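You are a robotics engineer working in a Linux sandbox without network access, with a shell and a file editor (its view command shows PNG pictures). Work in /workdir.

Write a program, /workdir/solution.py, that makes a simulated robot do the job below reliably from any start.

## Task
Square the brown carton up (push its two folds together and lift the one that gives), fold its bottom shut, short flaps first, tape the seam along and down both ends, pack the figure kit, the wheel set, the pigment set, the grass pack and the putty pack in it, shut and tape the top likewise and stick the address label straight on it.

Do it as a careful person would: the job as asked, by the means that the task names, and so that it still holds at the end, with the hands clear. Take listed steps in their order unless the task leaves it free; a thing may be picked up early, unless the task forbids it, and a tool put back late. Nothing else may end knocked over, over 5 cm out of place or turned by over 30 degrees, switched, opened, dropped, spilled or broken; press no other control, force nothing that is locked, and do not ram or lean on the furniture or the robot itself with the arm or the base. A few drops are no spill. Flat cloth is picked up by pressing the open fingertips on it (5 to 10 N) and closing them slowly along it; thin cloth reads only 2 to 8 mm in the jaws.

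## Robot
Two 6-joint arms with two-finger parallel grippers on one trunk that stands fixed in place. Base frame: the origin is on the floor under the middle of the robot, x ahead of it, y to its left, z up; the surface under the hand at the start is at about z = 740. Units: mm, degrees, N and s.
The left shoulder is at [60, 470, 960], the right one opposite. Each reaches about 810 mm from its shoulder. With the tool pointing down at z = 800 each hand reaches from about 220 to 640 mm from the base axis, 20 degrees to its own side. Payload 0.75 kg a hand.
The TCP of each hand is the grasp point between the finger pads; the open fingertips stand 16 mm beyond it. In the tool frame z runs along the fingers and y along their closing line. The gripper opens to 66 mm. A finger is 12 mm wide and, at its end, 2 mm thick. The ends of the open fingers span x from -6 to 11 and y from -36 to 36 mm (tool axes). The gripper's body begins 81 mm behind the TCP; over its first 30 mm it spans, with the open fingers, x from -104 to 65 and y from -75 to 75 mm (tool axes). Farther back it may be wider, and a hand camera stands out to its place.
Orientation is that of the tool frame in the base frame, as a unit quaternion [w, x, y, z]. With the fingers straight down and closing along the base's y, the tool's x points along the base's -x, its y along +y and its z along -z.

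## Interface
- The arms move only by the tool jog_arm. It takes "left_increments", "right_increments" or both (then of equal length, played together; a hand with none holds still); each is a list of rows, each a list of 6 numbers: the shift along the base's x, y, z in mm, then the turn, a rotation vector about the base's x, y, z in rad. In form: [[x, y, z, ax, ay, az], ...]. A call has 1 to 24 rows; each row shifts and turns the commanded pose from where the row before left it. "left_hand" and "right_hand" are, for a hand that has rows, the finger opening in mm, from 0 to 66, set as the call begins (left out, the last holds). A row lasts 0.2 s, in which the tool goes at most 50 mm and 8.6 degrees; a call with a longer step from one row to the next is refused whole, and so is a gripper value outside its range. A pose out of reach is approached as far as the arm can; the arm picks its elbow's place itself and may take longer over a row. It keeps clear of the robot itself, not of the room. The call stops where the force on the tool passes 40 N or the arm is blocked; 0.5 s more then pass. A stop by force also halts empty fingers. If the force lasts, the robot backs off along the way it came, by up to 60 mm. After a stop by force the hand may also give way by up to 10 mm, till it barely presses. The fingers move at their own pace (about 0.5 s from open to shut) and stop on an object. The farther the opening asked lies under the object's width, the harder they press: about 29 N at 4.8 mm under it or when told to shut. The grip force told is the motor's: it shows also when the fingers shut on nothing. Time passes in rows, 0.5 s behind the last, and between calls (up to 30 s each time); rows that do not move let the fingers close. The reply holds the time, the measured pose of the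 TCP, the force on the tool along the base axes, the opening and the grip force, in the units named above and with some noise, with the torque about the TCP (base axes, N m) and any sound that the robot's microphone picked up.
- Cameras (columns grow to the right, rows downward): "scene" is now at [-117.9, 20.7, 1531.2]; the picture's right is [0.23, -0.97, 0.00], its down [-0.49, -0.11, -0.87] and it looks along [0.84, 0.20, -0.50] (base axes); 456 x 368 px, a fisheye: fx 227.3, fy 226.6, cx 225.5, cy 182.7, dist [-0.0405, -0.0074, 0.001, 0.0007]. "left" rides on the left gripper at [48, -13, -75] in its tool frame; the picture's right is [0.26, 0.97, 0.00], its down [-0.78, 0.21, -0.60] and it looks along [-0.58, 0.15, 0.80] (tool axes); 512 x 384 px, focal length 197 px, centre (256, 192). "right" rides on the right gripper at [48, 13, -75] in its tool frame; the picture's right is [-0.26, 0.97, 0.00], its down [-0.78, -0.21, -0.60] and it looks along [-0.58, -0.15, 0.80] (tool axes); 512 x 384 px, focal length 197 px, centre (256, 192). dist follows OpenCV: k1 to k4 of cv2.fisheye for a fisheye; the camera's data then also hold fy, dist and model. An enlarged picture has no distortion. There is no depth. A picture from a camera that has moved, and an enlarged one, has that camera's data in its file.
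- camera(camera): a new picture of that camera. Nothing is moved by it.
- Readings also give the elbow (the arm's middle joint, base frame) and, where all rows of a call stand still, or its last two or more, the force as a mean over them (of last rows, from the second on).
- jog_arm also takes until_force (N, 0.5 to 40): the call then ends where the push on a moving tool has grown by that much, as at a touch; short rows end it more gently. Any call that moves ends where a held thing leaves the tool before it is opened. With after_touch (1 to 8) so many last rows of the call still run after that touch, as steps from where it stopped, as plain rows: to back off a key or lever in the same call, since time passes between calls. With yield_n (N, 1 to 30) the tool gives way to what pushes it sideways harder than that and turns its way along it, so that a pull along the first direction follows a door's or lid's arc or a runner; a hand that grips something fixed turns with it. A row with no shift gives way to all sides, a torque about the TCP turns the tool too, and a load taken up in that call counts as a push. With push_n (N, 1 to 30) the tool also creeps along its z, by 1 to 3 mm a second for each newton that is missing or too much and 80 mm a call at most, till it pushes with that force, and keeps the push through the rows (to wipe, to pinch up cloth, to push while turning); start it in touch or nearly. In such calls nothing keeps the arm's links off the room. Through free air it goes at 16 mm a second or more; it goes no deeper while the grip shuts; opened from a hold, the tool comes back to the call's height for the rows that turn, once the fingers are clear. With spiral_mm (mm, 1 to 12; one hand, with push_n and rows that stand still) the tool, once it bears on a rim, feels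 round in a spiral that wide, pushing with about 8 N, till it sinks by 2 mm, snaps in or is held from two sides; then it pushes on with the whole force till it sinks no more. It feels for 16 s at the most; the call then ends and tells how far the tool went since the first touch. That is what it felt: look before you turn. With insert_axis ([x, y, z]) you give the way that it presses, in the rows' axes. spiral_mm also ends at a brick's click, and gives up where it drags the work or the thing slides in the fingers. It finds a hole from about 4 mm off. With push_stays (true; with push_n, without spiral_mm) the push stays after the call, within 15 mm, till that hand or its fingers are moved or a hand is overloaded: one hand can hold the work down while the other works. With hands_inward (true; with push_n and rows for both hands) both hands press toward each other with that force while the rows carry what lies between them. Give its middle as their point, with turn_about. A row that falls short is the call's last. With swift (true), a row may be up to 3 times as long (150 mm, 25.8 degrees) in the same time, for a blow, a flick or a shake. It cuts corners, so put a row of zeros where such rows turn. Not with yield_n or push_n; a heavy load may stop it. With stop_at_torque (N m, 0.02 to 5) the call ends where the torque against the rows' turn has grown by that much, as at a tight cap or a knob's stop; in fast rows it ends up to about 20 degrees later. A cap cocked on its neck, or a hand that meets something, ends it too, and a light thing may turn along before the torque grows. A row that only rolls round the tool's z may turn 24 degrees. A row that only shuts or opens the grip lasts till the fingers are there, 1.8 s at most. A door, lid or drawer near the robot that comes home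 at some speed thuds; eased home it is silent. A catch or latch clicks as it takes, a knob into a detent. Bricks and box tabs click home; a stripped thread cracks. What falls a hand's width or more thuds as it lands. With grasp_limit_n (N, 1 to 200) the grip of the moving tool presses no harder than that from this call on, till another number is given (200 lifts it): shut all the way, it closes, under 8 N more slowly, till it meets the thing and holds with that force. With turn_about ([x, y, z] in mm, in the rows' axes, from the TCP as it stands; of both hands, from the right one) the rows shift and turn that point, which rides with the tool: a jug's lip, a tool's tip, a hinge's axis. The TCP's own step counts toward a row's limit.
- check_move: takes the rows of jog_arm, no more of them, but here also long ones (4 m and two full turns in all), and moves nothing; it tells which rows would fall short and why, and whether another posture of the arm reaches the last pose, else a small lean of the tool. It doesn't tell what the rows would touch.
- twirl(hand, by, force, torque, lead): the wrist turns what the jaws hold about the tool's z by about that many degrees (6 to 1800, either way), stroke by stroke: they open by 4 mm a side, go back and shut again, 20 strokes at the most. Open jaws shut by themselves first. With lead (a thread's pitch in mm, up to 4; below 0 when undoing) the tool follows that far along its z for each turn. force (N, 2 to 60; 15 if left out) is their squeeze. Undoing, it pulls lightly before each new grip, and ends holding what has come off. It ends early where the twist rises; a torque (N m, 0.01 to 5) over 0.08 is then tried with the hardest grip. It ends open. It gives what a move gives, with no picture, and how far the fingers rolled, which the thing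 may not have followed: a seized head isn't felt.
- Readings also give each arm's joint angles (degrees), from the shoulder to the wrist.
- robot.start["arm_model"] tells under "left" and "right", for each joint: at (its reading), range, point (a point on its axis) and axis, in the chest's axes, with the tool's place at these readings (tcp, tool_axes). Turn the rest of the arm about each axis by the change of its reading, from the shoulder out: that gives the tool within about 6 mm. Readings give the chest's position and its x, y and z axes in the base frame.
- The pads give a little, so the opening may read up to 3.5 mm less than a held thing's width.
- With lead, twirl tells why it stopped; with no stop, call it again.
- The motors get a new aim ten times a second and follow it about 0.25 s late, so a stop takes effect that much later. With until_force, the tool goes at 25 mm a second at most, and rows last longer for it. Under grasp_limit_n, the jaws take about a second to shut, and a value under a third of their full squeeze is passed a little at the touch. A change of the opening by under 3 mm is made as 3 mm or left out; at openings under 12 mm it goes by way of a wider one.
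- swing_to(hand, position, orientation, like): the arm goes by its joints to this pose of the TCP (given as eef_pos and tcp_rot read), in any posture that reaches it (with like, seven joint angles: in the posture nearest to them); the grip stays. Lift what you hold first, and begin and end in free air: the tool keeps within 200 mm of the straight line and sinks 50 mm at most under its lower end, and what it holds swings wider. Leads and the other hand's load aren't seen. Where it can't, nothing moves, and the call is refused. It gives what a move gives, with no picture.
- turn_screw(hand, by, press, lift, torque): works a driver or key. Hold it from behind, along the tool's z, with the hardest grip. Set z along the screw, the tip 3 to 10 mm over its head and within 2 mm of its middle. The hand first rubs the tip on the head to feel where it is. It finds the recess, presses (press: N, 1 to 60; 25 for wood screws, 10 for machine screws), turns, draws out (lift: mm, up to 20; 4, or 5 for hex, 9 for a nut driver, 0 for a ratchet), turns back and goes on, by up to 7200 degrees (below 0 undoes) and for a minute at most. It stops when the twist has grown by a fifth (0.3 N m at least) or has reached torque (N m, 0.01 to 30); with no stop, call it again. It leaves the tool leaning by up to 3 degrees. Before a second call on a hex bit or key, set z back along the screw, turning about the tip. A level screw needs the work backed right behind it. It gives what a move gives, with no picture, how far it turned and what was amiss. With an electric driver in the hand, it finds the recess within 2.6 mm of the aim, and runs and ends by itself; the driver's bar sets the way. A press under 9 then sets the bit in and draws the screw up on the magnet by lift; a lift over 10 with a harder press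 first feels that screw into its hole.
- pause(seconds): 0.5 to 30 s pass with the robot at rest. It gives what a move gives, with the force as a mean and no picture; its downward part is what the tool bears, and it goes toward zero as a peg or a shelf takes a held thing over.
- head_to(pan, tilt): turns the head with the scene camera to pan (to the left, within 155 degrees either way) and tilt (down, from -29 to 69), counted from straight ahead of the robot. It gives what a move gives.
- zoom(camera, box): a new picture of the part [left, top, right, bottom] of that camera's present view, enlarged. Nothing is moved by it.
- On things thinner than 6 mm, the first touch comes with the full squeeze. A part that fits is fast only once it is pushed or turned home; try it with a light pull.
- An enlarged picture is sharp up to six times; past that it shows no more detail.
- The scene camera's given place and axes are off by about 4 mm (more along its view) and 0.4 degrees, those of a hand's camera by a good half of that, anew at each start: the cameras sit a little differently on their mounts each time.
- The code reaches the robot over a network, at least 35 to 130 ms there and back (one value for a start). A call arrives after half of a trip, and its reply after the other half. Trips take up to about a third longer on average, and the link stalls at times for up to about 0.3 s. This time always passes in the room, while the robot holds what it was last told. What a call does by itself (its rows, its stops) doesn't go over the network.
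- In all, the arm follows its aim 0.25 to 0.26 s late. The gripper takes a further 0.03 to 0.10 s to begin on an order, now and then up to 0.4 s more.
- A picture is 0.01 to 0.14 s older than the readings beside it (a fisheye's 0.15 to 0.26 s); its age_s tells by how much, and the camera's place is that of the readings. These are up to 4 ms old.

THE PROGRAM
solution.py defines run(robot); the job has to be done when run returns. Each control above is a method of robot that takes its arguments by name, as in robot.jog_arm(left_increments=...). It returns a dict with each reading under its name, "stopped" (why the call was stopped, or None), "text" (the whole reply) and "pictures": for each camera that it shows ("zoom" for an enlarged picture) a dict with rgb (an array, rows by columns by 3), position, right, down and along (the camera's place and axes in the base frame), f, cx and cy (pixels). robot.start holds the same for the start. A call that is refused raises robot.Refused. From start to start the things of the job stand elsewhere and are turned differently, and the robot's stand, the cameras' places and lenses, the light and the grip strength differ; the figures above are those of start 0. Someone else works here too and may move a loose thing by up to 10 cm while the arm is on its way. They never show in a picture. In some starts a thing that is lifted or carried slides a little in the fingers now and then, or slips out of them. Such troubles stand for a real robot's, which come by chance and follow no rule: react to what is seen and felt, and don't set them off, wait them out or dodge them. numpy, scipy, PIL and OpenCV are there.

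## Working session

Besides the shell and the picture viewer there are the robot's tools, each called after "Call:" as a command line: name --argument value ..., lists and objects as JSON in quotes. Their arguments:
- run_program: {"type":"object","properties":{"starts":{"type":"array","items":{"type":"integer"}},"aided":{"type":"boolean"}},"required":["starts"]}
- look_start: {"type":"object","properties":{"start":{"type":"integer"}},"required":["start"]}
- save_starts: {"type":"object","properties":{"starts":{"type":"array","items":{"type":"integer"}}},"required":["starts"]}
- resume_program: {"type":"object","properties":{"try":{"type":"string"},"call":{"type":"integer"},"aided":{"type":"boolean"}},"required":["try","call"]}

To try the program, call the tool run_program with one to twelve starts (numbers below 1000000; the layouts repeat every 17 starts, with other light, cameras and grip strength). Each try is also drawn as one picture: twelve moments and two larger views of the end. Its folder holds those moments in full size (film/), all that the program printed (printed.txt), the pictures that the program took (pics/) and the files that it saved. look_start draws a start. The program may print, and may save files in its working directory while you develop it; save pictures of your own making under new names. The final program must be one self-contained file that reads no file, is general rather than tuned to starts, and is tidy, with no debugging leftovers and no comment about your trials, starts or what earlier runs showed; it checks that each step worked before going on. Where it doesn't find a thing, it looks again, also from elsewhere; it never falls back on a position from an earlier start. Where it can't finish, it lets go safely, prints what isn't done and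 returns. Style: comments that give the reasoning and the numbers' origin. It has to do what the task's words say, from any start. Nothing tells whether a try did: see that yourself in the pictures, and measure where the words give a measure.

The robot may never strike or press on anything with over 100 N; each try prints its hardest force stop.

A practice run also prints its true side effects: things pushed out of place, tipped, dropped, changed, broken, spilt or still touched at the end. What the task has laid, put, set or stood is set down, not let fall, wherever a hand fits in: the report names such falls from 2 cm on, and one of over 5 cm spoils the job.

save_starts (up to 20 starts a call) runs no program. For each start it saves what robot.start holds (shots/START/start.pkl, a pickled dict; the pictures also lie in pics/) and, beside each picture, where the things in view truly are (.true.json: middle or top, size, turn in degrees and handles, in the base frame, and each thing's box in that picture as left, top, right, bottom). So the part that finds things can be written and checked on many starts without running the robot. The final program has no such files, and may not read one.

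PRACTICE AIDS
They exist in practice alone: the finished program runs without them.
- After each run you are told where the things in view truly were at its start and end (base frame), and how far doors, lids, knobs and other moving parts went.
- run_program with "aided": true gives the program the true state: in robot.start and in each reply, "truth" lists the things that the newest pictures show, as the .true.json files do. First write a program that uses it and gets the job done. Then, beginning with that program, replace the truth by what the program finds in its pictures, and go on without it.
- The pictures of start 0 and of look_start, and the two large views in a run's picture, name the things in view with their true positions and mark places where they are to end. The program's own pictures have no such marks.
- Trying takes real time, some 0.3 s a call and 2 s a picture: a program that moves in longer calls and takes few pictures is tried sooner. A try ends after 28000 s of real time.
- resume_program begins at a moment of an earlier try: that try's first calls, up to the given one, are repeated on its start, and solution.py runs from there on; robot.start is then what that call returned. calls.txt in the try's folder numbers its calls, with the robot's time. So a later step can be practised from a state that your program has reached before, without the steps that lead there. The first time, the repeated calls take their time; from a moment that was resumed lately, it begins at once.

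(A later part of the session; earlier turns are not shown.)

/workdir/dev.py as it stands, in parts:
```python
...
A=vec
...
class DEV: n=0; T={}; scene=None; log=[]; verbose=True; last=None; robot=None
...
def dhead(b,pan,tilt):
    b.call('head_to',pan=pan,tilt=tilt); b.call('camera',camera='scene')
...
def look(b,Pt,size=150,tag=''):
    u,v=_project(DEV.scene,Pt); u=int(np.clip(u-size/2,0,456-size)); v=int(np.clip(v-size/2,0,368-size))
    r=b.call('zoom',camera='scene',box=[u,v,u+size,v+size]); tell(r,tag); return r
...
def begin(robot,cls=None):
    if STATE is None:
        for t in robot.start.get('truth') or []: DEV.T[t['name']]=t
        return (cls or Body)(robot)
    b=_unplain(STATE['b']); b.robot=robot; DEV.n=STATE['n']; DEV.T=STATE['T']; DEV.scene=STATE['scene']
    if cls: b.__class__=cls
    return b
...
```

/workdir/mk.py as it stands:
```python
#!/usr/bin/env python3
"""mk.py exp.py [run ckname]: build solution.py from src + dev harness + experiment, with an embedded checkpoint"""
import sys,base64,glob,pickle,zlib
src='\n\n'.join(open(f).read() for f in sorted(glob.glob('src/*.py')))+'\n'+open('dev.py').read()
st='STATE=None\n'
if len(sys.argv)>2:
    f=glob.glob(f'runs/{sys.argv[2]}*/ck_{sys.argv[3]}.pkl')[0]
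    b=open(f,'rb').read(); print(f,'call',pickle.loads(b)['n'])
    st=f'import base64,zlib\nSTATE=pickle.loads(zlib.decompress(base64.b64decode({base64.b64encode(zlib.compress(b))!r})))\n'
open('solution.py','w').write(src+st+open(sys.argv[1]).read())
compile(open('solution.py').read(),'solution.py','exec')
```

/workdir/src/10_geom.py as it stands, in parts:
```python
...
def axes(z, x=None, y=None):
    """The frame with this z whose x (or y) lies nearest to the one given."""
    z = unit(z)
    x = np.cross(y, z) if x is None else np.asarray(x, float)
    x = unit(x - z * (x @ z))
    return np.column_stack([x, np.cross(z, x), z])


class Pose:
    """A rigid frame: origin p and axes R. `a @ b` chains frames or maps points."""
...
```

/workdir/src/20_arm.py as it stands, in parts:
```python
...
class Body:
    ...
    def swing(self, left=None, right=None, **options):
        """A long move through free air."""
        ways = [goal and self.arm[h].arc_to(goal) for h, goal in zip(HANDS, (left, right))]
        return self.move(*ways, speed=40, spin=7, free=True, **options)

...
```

Call:
resume_program --try "025_start0" --call 9 --aided true

```text
start 0: the program ran to its end; ended at 31 s after 20 calls; force stops 0; side effects: show carton is still touched; show carton back is still touched; show carton left is still touched; picture: runs/026_start0/film.png
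truly, at the start (base frame, mm): brown carton middle [365.0, -65.0, 742.0], turned -90.0 degrees; figure kit middle [318.0, 117.0, 753.0], turned 177.0 degrees; brown carton inside top [325.0, -65.0, 818.0], turned -90.0 degrees; wheel set middle [320.0, 228.0, 755.0], turned 90.0 degrees; pigment set middle [486.0, 243.0, 757.0], turned -48.0 degrees; grass pack middle [476.0, 85.0, 752.0], turned -24.0 degrees; putty pack middle [620.0, 138.0, 754.0], turned 61.0 degrees; address label middle [580.0, -10.0, 815.0], turned -90.0 degrees; brown carton back bottom flap middle [281.0, -215.0, 751.0], turned to 0.0 degrees (shut 90.0, open 0.0); brown carton back wall middle [365.0, -215.0, 751.0], turned to 178.0 degrees (shut 90.0, open 0.0); brown carton front bottom flap middle [281.0, -65.0, 742.0], turned to 0.0 degrees (shut 90.0, open 0.0); brown carton left bottom flap middle [285.0, -30.0, 748.0], turned to 0.0 degrees (shut 90.0, open 0.0); brown carton left wall middle [365.0, -30.0, 748.0], turned to 2.0 degrees (shut 90.0, open 0.0); brown carton back top flap middle [449.0, -215.0, 751.0], turned to 0.0 degrees (shut 90.0, open 0.0); brown carton front top flap middle [449.0, -65.0, 742.0], turned to 0.0 degrees (shut 90.0, open 0.0); brown carton left top flap middle [445.0, -30.0, 748.0], turned to 0.0 degrees (shut 90.0, open 0.0)
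truly, at the end (base frame, mm): brown carton middle [375.0, -65.0, 753.0], turned -91.0 degrees; figure kit middle [318.0, 117.0, 753.0], turned 177.0 degrees; brown carton inside top [336.0, -56.0, 829.0], turned -91.0 degrees; wheel set middle [320.0, 228.0, 755.0], turned 90.0 degrees; pigment set middle [486.0, 243.0, 757.0], turned -48.0 degrees; grass pack middle [476.0, 85.0, 752.0], turned -24.0 degrees; putty pack middle [620.0, 138.0, 754.0], turned 61.0 degrees; address label middle [580.0, -10.0, 815.0], turned -90.0 degrees; brown carton left wall middle [376.0, -29.0, 756.0], turned to 2.1 degrees (shut 90.0, open 0.0); brown carton back wall middle [372.0, -213.0, 777.0], turned to 177.9 degrees (shut 90.0, open 0.0); brown carton left top flap middle [456.0, -31.0, 756.0], turned to 0.0 degrees (shut 90.0, open 0.0); brown carton left bottom flap middle [296.0, -27.0, 756.0], turned to 0.0 degrees (shut 90.0, open 0.0); brown carton right bottom flap middle [291.0, -247.0, 774.0], turned to -0.0 degrees (shut 90.0, open 0.0); brown carton front top flap middle [459.0, -67.0, 753.0], turned to 0.0 degrees (shut 90.0, open 0.0); brown carton back top flap middle [456.0, -215.0, 777.0], turned to 0.0 degrees (shut 90.0, open 0.0); brown carton back bottom flap middle [288.0, -211.0, 777.0], turned to 0.0 degrees (shut 90.0, open 0.0)
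truly, parts that move: brown carton back bottom flap turns from 90 (shut) to 0 (open) degrees: 0 at the start, 0 to 0 on the way, 0 at the end; brown carton back wall turns from 90 (shut) to 0 (open) degrees: 178 at the start, 171.5 to 178 on the way, 177.9 at the end; brown carton front bottom flap turns from 90 (shut) to 0 (open) degrees: 0 at the start, 0 to 0 on the way, 0 at the end; brown carton left bottom flap turns from 90 (shut) to 0 (open) degrees: 0 at the start, 0 to 0 on the way, 0 at the end; brown carton left wall turns from 90 (shut) to 0 (open) degrees: 2 at the start, 2 to 8.5 on the way, 2.1 at the end; brown carton back top flap turns from 90 (shut) to 0 (open) degrees: 0 at the start, 0 to 0 on the way, 0 at the end; brown carton front top flap turns from 90 (shut) to 0 (open) degrees: 0 at the start, 0 to 0 on the way, 0 at the end; brown carton left top flap turns from 90 (shut) to 0 (open) degrees: 0 at the start, 0 to 0 on the way, 0 at the end
```

```bash
cd /workdir && W=150 ./S 4 400
```

```text
/workdir/runs/026_start0/
12 Q sq [370.0, -65.0, 742.0] -91.0 0 bB=0.0 bt=0.0 bw=178.0 fB=0.0 ft=0.0 lB=0.0 lt=0.0 lw=2.0
14 Q lift [371.0, -65.0, 745.0] -91.0 2 bB=0.0 bt=0.0 bw=175.9 ft=0.0 lB=0.0 lt=0.0 lw=4.1 rB=-0.0
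16 Q pause [372.0, -65.0, 744.0] -91.0 1 bB=0.0 bt=0.0 bw=173.7 ft=0.0 lB=0.0 lt=0.0 lw=6.3 rB=-0.0
18 Q out [372.0, -67.0, 742.0] -91.0 0 bB=0.0 bt=0.0 bw=171.7 ft=0.0 lB=0.0 lt=0.0 lw=8.3 rB=-0.0
20 Q in [373.0, -65.0, 743.0] -91.0 1 bB=0.0 bt=0.0 bw=171.9 ft=0.0 lB=0.0 lt=0.0 lw=8.1 rB=-0.0
22 Q out [373.0, -66.0, 742.0] -92.0 0 bB=0.0 bt=0.0 bw=171.5 ft=0.0 lB=0.0 lt=0.0 lw=8.5 rB=-0.0
24 Q in [374.0, -65.0, 743.0] -91.0 1 bB=0.0 bt=0.0 bw=172.1 ft=0.0 lB=0.0 lt=0.0 lw=7.9 rB=-0.0
26 Q more [375.0, -65.0, 743.0] -91.0 1 bB=0.0 bt=0.0 bw=173.0 ft=0.0 lB=0.0 lt=0.0 lw=7.0 rB=-0.0
26 l [382  12 764] e [14.5 17.5 -1.7] [2 0 1] F [-12  25   8] o 66.0 q [53 50 69  8 53 50]
26 r [ 373 -296  790] e [  5.5 -18.6  -3.1] [-1  0 -2] F [ -8 -15   2] o 66.0 q [ 23  20 122  18  35  11]
28 Q lift [375.0, -65.0, 753.0] -91.0 6 bB=0.0 bt=0.0 bw=177.9 fB=0.0 ft=0.0 lB=0.0 lt=0.0 lw=2.1
29 T  C[375, -65, 753] yaw-91 tilt6 In[336, -56, 829] bB=0 bt=0 bw=178 ft=0 lB=0 lt=0 lw=2 rB=-0
```

```bash
cd /workdir
cat > e1.py <<'E'
def run(robot):
    b=begin(robot); RR=axes(-Z,y=Y)
    b.swing(left=Pose(A(280,450,1040),RR),right=Pose(A(280,-450,1040),RR))
    dhead(b,-10,58)
    for p,s in((A(420,-130,750),230),(A(420,150,750),130),(A(400,-180,750),150),(A(420,-480,750),110),(A(580,-40,800),70)): look(b,p,s)
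    pickle.dump(DEV.T,open('T.pkl','wb'))
E
python3 mk.py e1.py
```

```text
(no output)
```

Call:
run_program --starts '[0,1,2,3,4,5,6,7,8]' --aided true

```text
start 0: the program ran to its end; ended at 5 s after 8 calls; force stops 0; side effects: none; picture: runs/027_start0/film.png
truly, at the start (base frame, mm): brown carton middle [365.0, -65.0, 742.0], turned -90.0 degrees; figure kit middle [318.0, 117.0, 753.0], turned 177.0 degrees; brown carton inside top [325.0, -65.0, 818.0], turned -90.0 degrees; wheel set middle [320.0, 228.0, 755.0], turned 90.0 degrees; pigment set middle [486.0, 243.0, 757.0], turned -48.0 degrees; grass pack middle [476.0, 85.0, 752.0], turned -24.0 degrees; putty pack middle [620.0, 138.0, 754.0], turned 61.0 degrees; address label middle [580.0, -10.0, 815.0], turned -90.0 degrees; brown carton back bottom flap middle [281.0, -215.0, 751.0], turned to 0.0 degrees (shut 90.0, open 0.0); brown carton back wall middle [365.0, -215.0, 751.0], turned to 178.0 degrees (shut 90.0, open 0.0); brown carton front bottom flap middle [281.0, -65.0, 742.0], turned to 0.0 degrees (shut 90.0, open 0.0); brown carton left bottom flap middle [285.0, -30.0, 748.0], turned to 0.0 degrees (shut 90.0, open 0.0); brown carton left wall middle [365.0, -30.0, 748.0], turned to 2.0 degrees (shut 90.0, open 0.0); brown carton back top flap middle [449.0, -215.0, 751.0], turned to 0.0 degrees (shut 90.0, open 0.0); brown carton front top flap middle [449.0, -65.0, 742.0], turned to 0.0 degrees (shut 90.0, open 0.0); brown carton left top flap middle [445.0, -30.0, 748.0], turned to 0.0 degrees (shut 90.0, open 0.0)
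truly, at the end (base frame, mm): brown carton middle [365.0, -65.0, 742.0], turned -90.0 degrees; figure kit middle [318.0, 117.0, 753.0], turned 177.0 degrees; brown carton inside top [325.0, -65.0, 818.0], turned -90.0 degrees; wheel set middle [320.0, 228.0, 755.0], turned 90.0 degrees; pigment set middle [486.0, 243.0, 757.0], turned -48.0 degrees; grass pack middle [476.0, 85.0, 752.0], turned -24.0 degrees; putty pack middle [620.0, 138.0, 754.0], turned 61.0 degrees; address label middle [580.0, -10.0, 815.0], turned -90.0 degrees; red tape gun middle [394.0, -433.0, 769.0], turned -10.0 degrees; brown carton right bottom flap middle [285.0, -250.0, 744.0], turned to -0.0 degrees (shut 90.0, open 0.0); brown carton right wall middle [365.0, -250.0, 744.0], turned to 2.0 degrees (shut 90.0, open 0.0); brown carton back bottom flap middle [281.0, -215.0, 751.0], turned to 0.0 degrees (shut 90.0, open 0.0); brown carton back wall middle [365.0, -215.0, 751.0], turned to 178.0 degrees (shut 90.0, open 0.0); brown carton back top flap middle [449.0, -215.0, 751.0], turned to 0.0 degrees (shut 90.0, open 0.0)
truly, parts that move: brown carton back bottom flap turns from 90 (shut) to 0 (open) degrees: 0 at the start, 0 to 0 on the way, 0 at the end; brown carton back wall turns from 90 (shut) to 0 (open) degrees: 178 at the start, 178 to 178 on the way, 178 at the end; brown carton front bottom flap turns from 90 (shut) to 0 (open) degrees: 0 at the start, 0 to 0 on the way, 0 at the end; brown carton left bottom flap turns from 90 (shut) to 0 (open) degrees: 0 at the start, 0 to 0 on the way, 0 at the end; brown carton left wall turns from 90 (shut) to 0 (open) degrees: 2 at the start, 2 to 2 on the way, 2 at the end; brown carton back top flap turns from 90 (shut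) to 0 (open) degrees: 0 at the start, 0 to 0 on the way, 0 at the end; brown carton front top flap turns from 90 (shut) to 0 (open) degrees: 0 at the start, 0 to 0 on the way, 0 at the end; brown carton left top flap turns from 90 (shut) to 0 (open) degrees: 0 at the start, 0 to 0 on the way, 0 at the end

start 1: the program ran to its end; ended at 5 s after 8 calls; force stops 0; side effects: none; picture: runs/027_start1/film.png
truly, at the start (base frame, mm): brown carton middle [296.0, -192.0, 742.0], turned -74.0 degrees; figure kit middle [328.0, 159.0, 753.0], turned 107.0 degrees; brown carton inside top [257.0, -203.0, 819.0], turned -74.0 degrees; wheel set middle [406.0, 25.0, 755.0], turned -173.0 degrees; pigment set middle [435.0, 175.0, 757.0], turned 162.0 degrees; grass pack middle [490.0, 75.0, 752.0], turned -94.0 degrees; putty pack middle [569.0, 68.0, 754.0], turned 56.0 degrees; address label middle [582.0, -83.0, 815.0], turned -117.0 degrees; brown carton left top flap middle [363.0, -137.0, 748.0], turned to 0.0 degrees (shut 90.0, open 0.0); brown carton front top flap middle [376.0, -169.0, 742.0], turned to -0.0 degrees (shut 90.0, open 0.0); brown carton left wall middle [286.0, -159.0, 748.0], turned to 2.0 degrees (shut 90.0, open 0.0); brown carton back top flap middle [418.0, -313.0, 751.0], turned to 0.0 degrees (shut 90.0, open 0.0); brown carton back wall middle [337.0, -336.0, 751.0], turned to 178.0 degrees (shut 90.0, open 0.0); brown carton left bottom flap middle [209.0, -181.0, 748.0], turned to 0.0 degrees (shut 90.0, open 0.0); brown carton front bottom flap middle [215.0, -216.0, 742.0], turned to -0.0 degrees (shut 90.0, open 0.0); brown carton back bottom flap middle [256.0, -360.0, 751.0], turned to 0.0 degrees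 (shut 90.0, open 0.0)
truly, at the end (base frame, mm): brown carton middle [296.0, -192.0, 742.0], turned -74.0 degrees; figure kit middle [328.0, 159.0, 753.0], turned 107.0 degrees; brown carton inside top [257.0, -203.0, 819.0], turned -74.0 degrees; wheel set middle [406.0, 25.0, 755.0], turned -173.0 degrees; pigment set middle [435.0, 175.0, 757.0], turned 162.0 degrees; grass pack middle [490.0, 75.0, 752.0], turned -94.0 degrees; putty pack middle [569.0, 68.0, 754.0], turned 56.0 degrees; address label middle [582.0, -83.0, 815.0], turned -117.0 degrees; brown carton back bottom flap middle [256.0, -360.0, 751.0], turned to 0.0 degrees (shut 90.0, open 0.0); brown carton back wall middle [337.0, -336.0, 751.0], turned to 178.0 degrees (shut 90.0, open 0.0); red tape gun middle [411.0, -526.0, 769.0], turned 1.0 degrees; brown carton back top flap middle [418.0, -313.0, 751.0], turned to 0.0 degrees (shut 90.0, open 0.0); brown carton front bottom flap middle [215.0, -216.0, 742.0], turned to -0.0 degrees (shut 90.0, open 0.0); brown carton left bottom flap middle [209.0, -181.0, 748.0], turned to 0.0 degrees (shut 90.0, open 0.0); brown carton left wall middle [286.0, -159.0, 748.0], turned to 2.0 degrees (shut 90.0, open 0.0); brown carton front top flap middle [376.0, -169.0, 742.0], turned to -0.0 degrees (shut 90.0, open 0.0)
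truly, parts that move: brown carton left top flap turns from 90 (shut) to 0 (open) degrees: 0 at the start, 0 to 0 on the way, 0 at the end; brown carton front top flap turns from 90 (shut) to 0 (open) degrees: -0 at the start, -0 to -0 on the way, -0 at the end; brown carton left wall turns from 90 (shut) to 0 (open) degrees: 2 at the start, 2 to 2 on the way, 2 at the end; brown carton back top flap turns from 90 (shut) to 0 (open) degrees: 0 at the start, 0 to 0 on the way, 0 at the end; brown carton back wall turns from 90 (shut) to 0 (open) degrees: 178 at the start, 178 to 178 on the way, 178 at the end; brown carton left bottom flap turns from 90 (shut) to 0 (open) degrees: 0 at the start, 0 to 0 on the way, 0 at the end; brown carton front bottom flap turns from 90 (shut) to 0 (open) degrees: -0 at the start, -0 to -0 on the way, -0 at the end; brown carton back bottom flap turns from 90 (shut) to 0 (open) degrees: 0 at the start, 0 to 0 on the way, 0 at the end

start 2: the program ran to its end; ended at 5 s after 8 calls; force stops 0; side effects: none; picture: runs/027_start2/film.png
truly, at the start (base frame, mm): brown carton middle [418.0, -118.0, 742.0], turned -89.0 degrees; figure kit middle [249.0, 28.0, 753.0], turned -97.0 degrees; brown carton inside top [379.0, -119.0, 818.0], turned -89.0 degrees; wheel set middle [261.0, 178.0, 755.0], turned 179.0 degrees; pigment set middle [478.0, 79.0, 757.0], turned -35.0 degrees; grass pack middle [377.0, 104.0, 752.0], turned -131.0 degrees; putty pack middle [573.0, 128.0, 754.0], turned -58.0 degrees; address label middle [575.0, -58.0, 815.0], turned -94.0 degrees; brown carton back bottom flap middle [336.0, -269.0, 751.0], turned to 0.0 degrees (shut 90.0, open 0.0); brown carton back wall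 middle [420.0, -268.0, 751.0], turned to 178.0 degrees (shut 90.0, open 0.0); brown carton front bottom flap middle [335.0, -119.0, 742.0], turned to 0.0 degrees (shut 90.0, open 0.0); brown carton left bottom flap middle [338.0, -84.0, 748.0], turned to 0.0 degrees (shut 90.0, open 0.0); brown carton left wall middle [418.0, -83.0, 748.0], turned to 2.0 degrees (shut 90.0, open 0.0); brown carton back top flap middle [504.0, -267.0, 751.0], turned to 0.0 degrees (shut 90.0, open 0.0); brown carton front top flap middle [502.0, -117.0, 742.0], turned to 0.0 degrees (shut 90.0, open 0.0); brown carton left top flap middle [498.0, -82.0, 748.0], turned to 0.0 degrees (shut 90.0, open 0.0)
truly, at the end (base frame, mm): brown carton middle [418.0, -118.0, 742.0], turned -89.0 degrees; figure kit middle [249.0, 28.0, 753.0], turned -97.0 degrees; brown carton inside top [379.0, -119.0, 818.0], turned -89.0 degrees; wheel set middle [261.0, 178.0, 755.0], turned 179.0 degrees; pigment set middle [478.0, 79.0, 757.0], turned -35.0 degrees; grass pack middle [377.0, 104.0, 752.0], turned -131.0 degrees; putty pack middle [573.0, 128.0, 754.0], turned -58.0 degrees; address label middle [575.0, -58.0, 815.0], turned -94.0 degrees; red tape gun middle [417.0, -465.0, 769.0], turned -8.0 degrees; brown carton back bottom flap middle [336.0, -269.0, 751.0], turned to 0.0 degrees (shut 90.0, open 0.0); brown carton back wall middle [420.0, -268.0, 751.0], turned to 178.0 degrees (shut 90.0, open 0.0); brown carton back top flap middle [504.0, -267.0, 751.0], turned to 0.0 degrees (shut 90.0, open 0.0); brown carton front bottom flap middle [335.0, -119.0, 742.0], turned to 0.0 degrees (shut 90.0, open 0.0)
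truly, parts that move: brown carton back bottom flap turns from 90 (shut) to 0 (open) degrees: 0 at the start, 0 to 0 on the way, 0 at the end; brown carton back wall turns from 90 (shut) to 0 (open) degrees: 178 at the start, 178 to 178 on the way, 178 at the end; brown carton front bottom flap turns from 90 (shut) to 0 (open) degrees: 0 at the start, 0 to 0 on the way, 0 at the end; brown carton left bottom flap turns from 90 (shut) to 0 (open) degrees: 0 at the start, 0 to 0 on the way, 0 at the end; brown carton left wall turns from 90 (shut) to 0 (open) degrees: 2 at the start, 2 to 2 on the way, 2 at the end; brown carton back top flap turns from 90 (shut) to 0 (open) degrees: 0 at the start, 0 to 0 on the way, 0 at the end; brown carton front top flap turns from 90 (shut) to 0 (open) degrees: 0 at the start, 0 to 0 on the way, 0 at the end; brown carton left top flap turns from 90 (shut) to 0 (open) degrees: 0 at the start, 0 to 0 on the way, 0 at the end

start 3: the program ran to its end; ended at 6 s after 8 calls; force stops 0; side effects: none; picture: runs/027_start3/film.png
truly, at the start (base frame, mm): brown carton middle [318.0, -208.0, 742.0], turned -73.0 degrees; figure kit middle [243.0, -14.0, 753.0], turned -87.0 degrees; brown carton inside top [280.0, -219.0, 818.0], turned -73.0 degrees; wheel set middle [332.0, 34.0, 755.0], turned -87.0 degrees; pigment set middle [432.0, 53.0, 757.0], turned -138.0 degrees; grass pack middle [325.0, 122.0, 752.0], turned -43.0 degrees; putty pack middle [542.0, 16.0, 754.0], turned -139.0 degrees; address label middle [568.0, -120.0, 815.0], turned -108.0 degrees; brown carton back top flap middle [441.0, -327.0, 751.0], turned to 0.0 degrees (shut 90.0, open 0.0); brown carton back wall middle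 [361.0, -351.0, 751.0], turned to 178.0 degrees (shut 90.0, open 0.0); brown carton left top flap middle [384.0, -151.0, 748.0], turned to 0.0 degrees (shut 90.0, open 0.0); brown carton left wall middle [308.0, -174.0, 748.0], turned to 2.0 degrees (shut 90.0, open 0.0); brown carton back bottom flap middle [280.0, -375.0, 751.0], turned to 0.0 degrees (shut 90.0, open 0.0); carton leaflet middle [656.0, -482.0, 873.0], turned -90.0 degrees; brown carton front top flap middle [398.0, -184.0, 742.0], turned to 0.0 degrees (shut 90.0, open 0.0); red tape gun middle [347.0, -544.0, 769.0], turned -10.0 degrees
truly, at the end (base frame, mm): brown carton middle [318.0, -208.0, 742.0], turned -73.0 degrees; figure kit middle [243.0, -14.0, 753.0], turned -87.0 degrees; brown carton inside top [280.0, -219.0, 818.0], turned -73.0 degrees; wheel set middle [332.0, 34.0, 755.0], turned -87.0 degrees; pigment set middle [432.0, 53.0, 757.0], turned -138.0 degrees; grass pack middle [325.0, 122.0, 752.0], turned -43.0 degrees; putty pack middle [542.0, 16.0, 754.0], turned -139.0 degrees; address label middle [568.0, -120.0, 815.0], turned -108.0 degrees; brown carton back bottom flap middle [280.0, -375.0, 751.0], turned to 0.0 degrees (shut 90.0, open 0.0); red tape gun middle [347.0, -544.0, 769.0], turned -10.0 degrees; brown carton back wall middle [361.0, -351.0, 751.0], turned to 178.0 degrees (shut 90.0, open 0.0); brown carton back top flap middle [441.0, -327.0, 751.0], turned to 0.0 degrees (shut 90.0, open 0.0); brown carton front bottom flap middle [237.0, -232.0, 742.0], turned to 0.0 degrees (shut 90.0, open 0.0); brown carton left bottom flap middle [231.0, -197.0, 748.0], turned to 0.0 degrees (shut 90.0, open 0.0); brown carton left wall middle [308.0, -174.0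, 748.0], turned to 2.0 degrees (shut 90.0, open 0.0); brown carton front top flap middle [398.0, -184.0, 742.0], turned to 0.0 degrees (shut 90.0, open 0.0)
truly, parts that move: brown carton back top flap turns from 90 (shut) to 0 (open) degrees: 0 at the start, 0 to 0 on the way, 0 at the end; brown carton back wall turns from 90 (shut) to 0 (open) degrees: 178 at the start, 178 to 178 on the way, 178 at the end; brown carton left top flap turns from 90 (shut) to 0 (open) degrees: 0 at the start, 0 to 0 on the way, 0 at the end; brown carton left wall turns from 90 (shut) to 0 (open) degrees: 2 at the start, 2 to 2 on the way, 2 at the end; brown carton back bottom flap turns from 90 (shut) to 0 (open) degrees: 0 at the start, 0 to 0 on the way, 0 at the end; brown carton front top flap turns from 90 (shut) to 0 (open) degrees: 0 at the start, 0 to 0 on the way, 0 at the end; brown carton left bottom flap turns from 90 (shut) to 0 (open) degrees: 0 at the start, 0 to 0 on the way, 0 at the end; brown carton front bottom flap turns from 90 (shut) to 0 (open) degrees: 0 at the start, 0 to 0 on the way, 0 at the end

start 4: the program ran to its end; ended at 5 s after 8 calls; force stops 0; side effects: none; picture: runs/027_start4/film.png
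truly, at the start (base frame, mm): brown carton middle [365.0, -115.0, 742.0], turned -90.0 degrees; figure kit middle [270.0, 82.0, 753.0], turned -90.0 degrees; brown carton inside top [325.0, -115.0, 818.0], turned -90.0 degrees; wheel set middle [349.0, 150.0, 755.0], turned -156.0 degrees; pigment set middle [540.0, -181.0, 757.0], turned 63.0 degrees; grass pack middle [538.0, 175.0, 752.0], turned -6.0 degrees; putty pack middle [584.0, 51.0, 754.0], turned 12.0 degrees; address label middle [580.0, -60.0, 815.0], turned -90.0 degrees; brown carton left wall middle [365.0, -80.0, 748.0], turned to 2.0 degrees (shut 90.0, open 0.0); brown carton left bottom flap middle [285.0, -80.0, 748.0], turned to 0.0 degrees (shut 90.0, open 0.0); brown carton left top flap middle [445.0, -80.0, 748.0], turned to 0.0 degrees (shut 90.0, open 0.0); brown carton back wall middle [365.0, -265.0, 751.0], turned to 178.0 degrees (shut 90.0, open 0.0); brown carton front bottom flap middle [281.0, -115.0, 742.0], turned to 0.0 degrees (shut 90.0, open 0.0); brown carton back bottom flap middle [281.0, -265.0, 751.0], turned to 0.0 degrees (shut 90.0, open 0.0); brown carton back top flap middle [449.0, -265.0, 751.0], turned to 0.0 degrees (shut 90.0, open 0.0); brown carton front top flap middle [449.0, -115.0, 742.0], turned to 0.0 degrees (shut 90.0, open 0.0)
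truly, at the end (base frame, mm): brown carton middle [365.0, -115.0, 742.0], turned -90.0 degrees; figure kit middle [270.0, 82.0, 753.0], turned -90.0 degrees; brown carton inside top [325.0, -115.0, 818.0], turned -90.0 degrees; wheel set middle [349.0, 150.0, 755.0], turned -156.0 degrees; pigment set middle [540.0, -181.0, 757.0], turned 63.0 degrees; grass pack middle [538.0, 175.0, 752.0], turned -6.0 degrees; putty pack middle [584.0, 51.0, 754.0], turned 12.0 degrees; address label middle [580.0, -60.0, 815.0], turned -90.0 degrees; red tape gun middle [394.0, -483.0, 769.0], turned -10.0 degrees; brown carton back bottom flap middle [281.0, -265.0, 751.0], turned to 0.0 degrees (shut 90.0, open 0.0); brown carton back wall middle [365.0, -265.0, 751.0], turned to 178.0 degrees (shut 90.0, open 0.0); brown carton back top flap middle [449.0, -265.0, 751.0], turned to 0.0 degrees (shut 90.0, open 0.0); brown carton front bottom flap middle [281.0, -115.0, 742.0], turned to 0.0 degrees (shut 90.0, open 0.0)
truly, parts that move: brown carton left wall turns from 90 (shut) to 0 (open) degrees: 2 at the start, 2 to 2 on the way, 2 at the end; brown carton left bottom flap turns from 90 (shut) to 0 (open) degrees: 0 at the start, 0 to 0 on the way, 0 at the end; brown carton left top flap turns from 90 (shut) to 0 (open) degrees: 0 at the start, 0 to 0 on the way, 0 at the end; brown carton back wall turns from 90 (shut) to 0 (open) degrees: 178 at the start, 178 to 178 on the way, 178 at the end; brown carton front bottom flap turns from 90 (shut) to 0 (open) degrees: 0 at the start, 0 to 0 on the way, 0 at the end; brown carton back bottom flap turns from 90 (shut) to 0 (open) degrees: 0 at the start, 0 to 0 on the way, 0 at the end; brown carton back top flap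 turns from 90 (shut) to 0 (open) degrees: 0 at the start, 0 to 0 on the way, 0 at the end; brown carton front top flap turns from 90 (shut) to 0 (open) degrees: 0 at the start, 0 to 0 on the way, 0 at the end

start 5: the program ran to its end; ended at 4 s after 8 calls; force stops 0; side effects: none; picture: runs/027_start5/film.png
truly, at the start (base frame, mm): figure kit middle [243.0, 82.0, 753.0], turned -88.0 degrees; brown carton inside top [384.0, -158.0, 818.0], turned -96.0 degrees; wheel set middle [349.0, 39.0, 755.0], turned 19.0 degrees; pigment set middle [449.0, 112.0, 757.0], turned -2.0 degrees; grass pack middle [279.0, 173.0, 752.0], turned 157.0 degrees; putty pack middle [630.0, 172.0, 754.0], turned 123.0 degrees; address label middle [595.0, 38.0, 815.0], turned -86.0 degrees; brown carton back bottom flap middle [325.0, -302.0, 751.0], turned to 0.0 degrees (shut 90.0, open 0.0); brown carton front bottom flap middle [340.0, -153.0, 742.0], turned to 0.0 degrees (shut 90.0, open 0.0); brown carton left bottom flap middle [347.0, -119.0, 748.0], turned to 0.0 degrees (shut 90.0, open 0.0); brown carton back wall middle [408.0, -311.0, 751.0], turned to 178.0 degrees (shut 90.0, open 0.0); brown carton left wall middle [427.0, -127.0, 748.0], turned to 2.0 degrees (shut 90.0, open 0.0); brown carton back top flap middle [491.0, -319.0, 751.0], turned to 0.0 degrees (shut 90.0, open 0.0); brown carton front top flap middle [506.0, -170.0, 742.0], turned to 0.0 degrees (shut 90.0, open 0.0); brown carton left top flap middle [506.0, -135.0, 748.0], turned to 0.0 degrees (shut 90.0, open 0.0); red tape gun middle [404.0, -499.0, 769.0], turned 7.0 degrees
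truly, at the end (base frame, mm): figure kit middle [243.0, 82.0, 753.0], turned -88.0 degrees; brown carton inside top [384.0, -158.0, 818.0], turned -96.0 degrees; wheel set middle [349.0, 39.0, 755.0], turned 19.0 degrees; pigment set middle [449.0, 112.0, 757.0], turned -2.0 degrees; grass pack middle [279.0, 173.0, 752.0], turned 157.0 degrees; putty pack middle [630.0, 172.0, 754.0], turned 123.0 degrees; address label middle [595.0, 38.0, 815.0], turned -86.0 degrees; red tape gun middle [404.0, -499.0, 769.0], turned 7.0 degrees; brown carton back bottom flap middle [325.0, -302.0, 751.0], turned to 0.0 degrees (shut 90.0, open 0.0); brown carton back wall middle [408.0, -311.0, 751.0], turned to 178.0 degrees (shut 90.0, open 0.0); brown carton back top flap middle [491.0, -319.0, 751.0], turned to 0.0 degrees (shut 90.0, open 0.0); brown carton front bottom flap middle [340.0, -153.0, 742.0], turned to 0.0 degrees (shut 90.0, open 0.0); brown carton left bottom flap middle [347.0, -119.0, 748.0], turned to 0.0 degrees (shut 90.0, open 0.0)
truly, parts that move: brown carton back bottom flap turns from 90 (shut) to 0 (open) degrees: 0 at the start, 0 to 0 on the way, 0 at the end; brown carton front bottom flap turns from 90 (shut) to 0 (open) degrees: 0 at the start, 0 to 0 on the way, 0 at the end; brown carton left bottom flap turns from 90 (shut) to 0 (open) degrees: 0 at the start, 0 to 0 on the way, 0 at the end; brown carton back wall turns from 90 (shut) to 0 (open) degrees: 178 at the start, 178 to 178 on the way, 178 at the end; brown carton left wall turns from 90 (shut) to 0 (open) degrees: 2 at the start, 2 to 2 on the way, 2 at the end; brown carton back top flap turns from 90 (shut) to 0 (open) degrees: 0 at the start, 0 to 0 on the way, 0 at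 the end; brown carton front top flap turns from 90 (shut) to 0 (open) degrees: 0 at the start, 0 to 0 on the way, 0 at the end; brown carton left top flap turns from 90 (shut) to 0 (open) degrees: 0 at the start, 0 to 0 on the way, 0 at the end

start 6: the program ran to its end; ended at 6 s after 8 calls; force stops 0; side effects: none; picture: runs/027_start6/film.png
truly, at the start (base frame, mm): figure kit middle [265.0, 110.0, 753.0], turned -90.0 degrees; brown carton inside top [287.0, -96.0, 818.0], turned -66.0 degrees; wheel set middle [634.0, 166.0, 755.0], turned 7.0 degrees; pigment set middle [586.0, -171.0, 757.0], turned 34.0 degrees; grass pack middle [352.0, 132.0, 752.0], turned -102.0 degrees; putty pack middle [541.0, 185.0, 754.0], turned 39.0 degrees; address label middle [559.0, -47.0, 815.0], turned -91.0 degrees; brown carton left wall middle [309.0, -48.0, 748.0], turned to 2.0 degrees (shut 90.0, open 0.0); brown carton front bottom flap middle [247.0, -114.0, 742.0], turned to 0.0 degrees (shut 90.0, open 0.0); brown carton left bottom flap middle [236.0, -81.0, 748.0], turned to 0.0 degrees (shut 90.0, open 0.0); brown carton back wall middle [385.0, -216.0, 751.0], turned to 178.0 degrees (shut 90.0, open 0.0); brown carton front top flap middle [399.0, -45.0, 742.0], turned to 0.0 degrees (shut 90.0, open 0.0); brown carton left top flap middle [381.0, -15.0, 748.0], turned to 0.0 degrees (shut 90.0, open 0.0); brown carton back bottom flap middle [309.0, -251.0, 751.0], turned to 0.0 degrees (shut 90.0, open 0.0); brown carton back top flap middle [461.0, -182.0, 751.0], turned to 0.0 degrees (shut 90.0, open 0.0); label feeder middle [585.0, -48.0, 777.0], turned -91.0 degrees
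truly, at the end (base frame, mm): figure kit middle [265.0, 110.0, 753.0], turned -90.0 degrees; brown carton inside top [287.0, -96.0, 818.0], turned -66.0 degrees; wheel set middle [634.0, 166.0, 755.0], turned 7.0 degrees; pigment set middle [586.0, -171.0, 757.0], turned 34.0 degrees; grass pack middle [352.0, 132.0, 752.0], turned -102.0 degrees; putty pack middle [541.0, 185.0, 754.0], turned 39.0 degrees; address label middle [559.0, -47.0, 815.0], turned -91.0 degrees; red tape gun middle [429.0, -479.0, 769.0], turned -4.0 degrees; brown carton back bottom flap middle [309.0, -251.0, 751.0], turned to 0.0 degrees (shut 90.0, open 0.0); brown carton back wall middle [385.0, -216.0, 751.0], turned to 178.0 degrees (shut 90.0, open 0.0); brown carton back top flap middle [461.0, -182.0, 751.0], turned to 0.0 degrees (shut 90.0, open 0.0)
truly, parts that move: brown carton left wall turns from 90 (shut) to 0 (open) degrees: 2 at the start, 2 to 2 on the way, 2 at the end; brown carton front bottom flap turns from 90 (shut) to 0 (open) degrees: 0 at the start, 0 to 0 on the way, 0 at the end; brown carton left bottom flap turns from 90 (shut) to 0 (open) degrees: 0 at the start, 0 to 0 on the way, 0 at the end; brown carton back wall turns from 90 (shut) to 0 (open) degrees: 178 at the start, 178 to 178 on the way, 178 at the end; brown carton front top flap turns from 90 (shut) to 0 (open) degrees: 0 at the start, 0 to 0 on the way, 0 at the end; brown carton left top flap turns from 90 (shut) to 0 (open) degrees: 0 at the start, 0 to 0 on the way, 0 at the end; brown carton back bottom flap turns from 90 (shut) to 0 (open) degrees: 0 at the start, 0 to 0 on the way, 0 at the end; brown carton back top flap turns from 90 (shut) to 0 (open) degrees: 0 at the start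, 0 to 0 on the way, 0 at the end

start 7: the program ran to its end; ended at 4 s after 8 calls; force stops 0; side effects: none; picture: runs/027_start7/film.png
truly, at the start (base frame, mm): brown carton middle [379.0, -136.0, 742.0], turned -80.0 degrees; figure kit middle [262.0, 137.0, 753.0], turned -68.0 degrees; brown carton inside top [340.0, -143.0, 818.0], turned -80.0 degrees; wheel set middle [359.0, 90.0, 755.0], turned 102.0 degrees; pigment set middle [469.0, 47.0, 757.0], turned 175.0 degrees; grass pack middle [362.0, 203.0, 752.0], turned -21.0 degrees; putty pack middle [450.0, 240.0, 754.0], turned -107.0 degrees; address label middle [578.0, -18.0, 815.0], turned -94.0 degrees; brown carton left bottom flap middle [294.0, -115.0, 748.0], turned to 0.0 degrees (shut 90.0, open 0.0); brown carton left wall middle [373.0, -101.0, 748.0], turned to 2.0 degrees (shut 90.0, open 0.0); brown carton front bottom flap middle [296.0, -150.0, 742.0], turned to 0.0 degrees (shut 90.0, open 0.0); brown carton left top flap middle [452.0, -88.0, 748.0], turned to 0.0 degrees (shut 90.0, open 0.0); label feeder middle [604.0, -20.0, 777.0], turned -94.0 degrees; brown carton back bottom flap middle [321.0, -298.0, 751.0], turned to 0.0 degrees (shut 90.0, open 0.0); brown carton front top flap middle [461.0, -122.0, 742.0], turned to 0.0 degrees (shut 90.0, open 0.0); brown carton back wall middle [404.0, -284.0, 751.0], turned to 178.0 degrees (shut 90.0, open 0.0)
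truly, at the end (base frame, mm): brown carton middle [379.0, -136.0, 742.0], turned -80.0 degrees; figure kit middle [262.0, 137.0, 753.0], turned -68.0 degrees; brown carton inside top [340.0, -143.0, 818.0], turned -80.0 degrees; wheel set middle [359.0, 90.0, 755.0], turned 102.0 degrees; pigment set middle [469.0, 47.0, 757.0], turned 175.0 degrees; grass pack middle [362.0, 203.0, 752.0], turned -21.0 degrees; putty pack middle [450.0, 240.0, 754.0], turned -107.0 degrees; address label middle [578.0, -18.0, 815.0], turned -94.0 degrees; red tape gun middle [375.0, -454.0, 769.0], turned -8.0 degrees; brown carton back bottom flap middle [321.0, -298.0, 751.0], turned to 0.0 degrees (shut 90.0, open 0.0); brown carton back wall middle [404.0, -284.0, 751.0], turned to 178.0 degrees (shut 90.0, open 0.0); brown carton back top flap middle [486.0, -270.0, 751.0], turned to 0.0 degrees (shut 90.0, open 0.0); brown carton front bottom flap middle [296.0, -150.0, 742.0], turned to 0.0 degrees (shut 90.0, open 0.0); brown carton left bottom flap middle [294.0, -115.0, 748.0], turned to 0.0 degrees (shut 90.0, open 0.0)
truly, parts that move: brown carton left bottom flap turns from 90 (shut) to 0 (open) degrees: 0 at the start, 0 to 0 on the way, 0 at the end; brown carton left wall turns from 90 (shut) to 0 (open) degrees: 2 at the start, 2 to 2 on the way, 2 at the end; brown carton front bottom flap turns from 90 (shut) to 0 (open) degrees: 0 at the start, 0 to 0 on the way, 0 at the end; brown carton left top flap turns from 90 (shut) to 0 (open) degrees: 0 at the start, 0 to 0 on the way, 0 at the end; brown carton back bottom flap turns from 90 (shut) to 0 (open) degrees: 0 at the start, 0 to 0 on the way, 0 at the end; brown carton front top flap turns from 90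 (shut) to 0 (open) degrees: 0 at the start, 0 to 0 on the way, 0 at the end; brown carton back wall turns from 90 (shut) to 0 (open) degrees: 178 at the start, 178 to 178 on the way, 178 at the end; brown carton back top flap turns from 90 (shut) to 0 (open) degrees: 0 at the start, 0 to 0 on the way, 0 at the end

start 8: the program ran to its end; ended at 6 s after 8 calls; force stops 0; side effects: none; picture: runs/027_start8/film.png
truly, at the start (base frame, mm): brown carton middle [359.0, -152.0, 742.0], turned -78.0 degrees; figure kit middle [263.0, 89.0, 753.0], turned -102.0 degrees; brown carton inside top [320.0, -160.0, 818.0], turned -78.0 degrees; wheel set middle [348.0, 100.0, 755.0], turned -104.0 degrees; pigment set middle [450.0, 100.0, 757.0], turned 179.0 degrees; grass pack middle [556.0, 164.0, 752.0], turned 123.0 degrees; putty pack middle [514.0, 17.0, 754.0], turned 167.0 degrees; address label middle [627.0, -41.0, 815.0], turned -91.0 degrees; brown carton left bottom flap middle [273.0, -134.0, 748.0], turned to 0.0 degrees (shut 90.0, open 0.0); brown carton left wall middle [352.0, -117.0, 748.0], turned to 2.0 degrees (shut 90.0, open 0.0); brown carton front bottom flap middle [277.0, -169.0, 742.0], turned to 0.0 degrees (shut 90.0, open 0.0); brown carton back bottom flap middle [308.0, -316.0, 751.0], turned to 0.0 degrees (shut 90.0, open 0.0); brown carton left top flap middle [430.0, -100.0, 748.0], turned to 0.0 degrees (shut 90.0, open 0.0); brown carton back wall middle [390.0, -298.0, 751.0], turned to 178.0 degrees (shut 90.0, open 0.0); brown carton front top flap middle [441.0, -134.0, 742.0], turned to 0.0 degrees (shut 90.0, open 0.0); brown carton back top flap middle [472.0, -281.0, 751.0], turned to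 0.0 degrees (shut 90.0, open 0.0)
truly, at the end (base frame, mm): brown carton middle [359.0, -152.0, 742.0], turned -78.0 degrees; figure kit middle [263.0, 89.0, 753.0], turned -102.0 degrees; brown carton inside top [320.0, -160.0, 818.0], turned -78.0 degrees; wheel set middle [348.0, 100.0, 755.0], turned -104.0 degrees; pigment set middle [450.0, 100.0, 757.0], turned 179.0 degrees; grass pack middle [556.0, 164.0, 752.0], turned 123.0 degrees; putty pack middle [514.0, 17.0, 754.0], turned 167.0 degrees; address label middle [627.0, -41.0, 815.0], turned -91.0 degrees; brown carton back bottom flap middle [308.0, -316.0, 751.0], turned to 0.0 degrees (shut 90.0, open 0.0); red tape gun middle [412.0, -527.0, 769.0], turned -16.0 degrees; brown carton back wall middle [390.0, -298.0, 751.0], turned to 178.0 degrees (shut 90.0, open 0.0); brown carton back top flap middle [472.0, -281.0, 751.0], turned to 0.0 degrees (shut 90.0, open 0.0); brown carton front bottom flap middle [277.0, -169.0, 742.0], turned to 0.0 degrees (shut 90.0, open 0.0); brown carton left bottom flap middle [273.0, -134.0, 748.0], turned to 0.0 degrees (shut 90.0, open 0.0); brown carton left wall middle [352.0, -117.0, 748.0], turned to 2.0 degrees (shut 90.0, open 0.0)
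truly, parts that move: brown carton left bottom flap turns from 90 (shut) to 0 (open) degrees: 0 at the start, 0 to 0 on the way, 0 at the end; brown carton left wall turns from 90 (shut) to 0 (open) degrees: 2 at the start, 2 to 2 on the way, 2 at the end; brown carton front bottom flap turns from 90 (shut) to 0 (open) degrees: 0 at the start, 0 to 0 on the way, 0 at the end; brown carton back bottom flap turns from 90 (shut) to 0 (open) degrees: 0 at the start, 0 to 0 on the way, 0 at the end; brown carton left top flap turns from 90 (shut) to 0 (open) degrees: 0 at the start, 0 to 0 on the way, 0 at the end; brown carton back wall turns from 90 (shut) to 0 (open) degrees: 178 at the start, 178 to 178 on the way, 178 at the end; brown carton front top flap turns from 90 (shut) to 0 (open) degrees: 0 at the start, 0 to 0 on the way, 0 at the end; brown carton back top flap turns from 90 (shut) to 0 (open) degrees: 0 at the start, 0 to 0 on the way, 0 at the end
```

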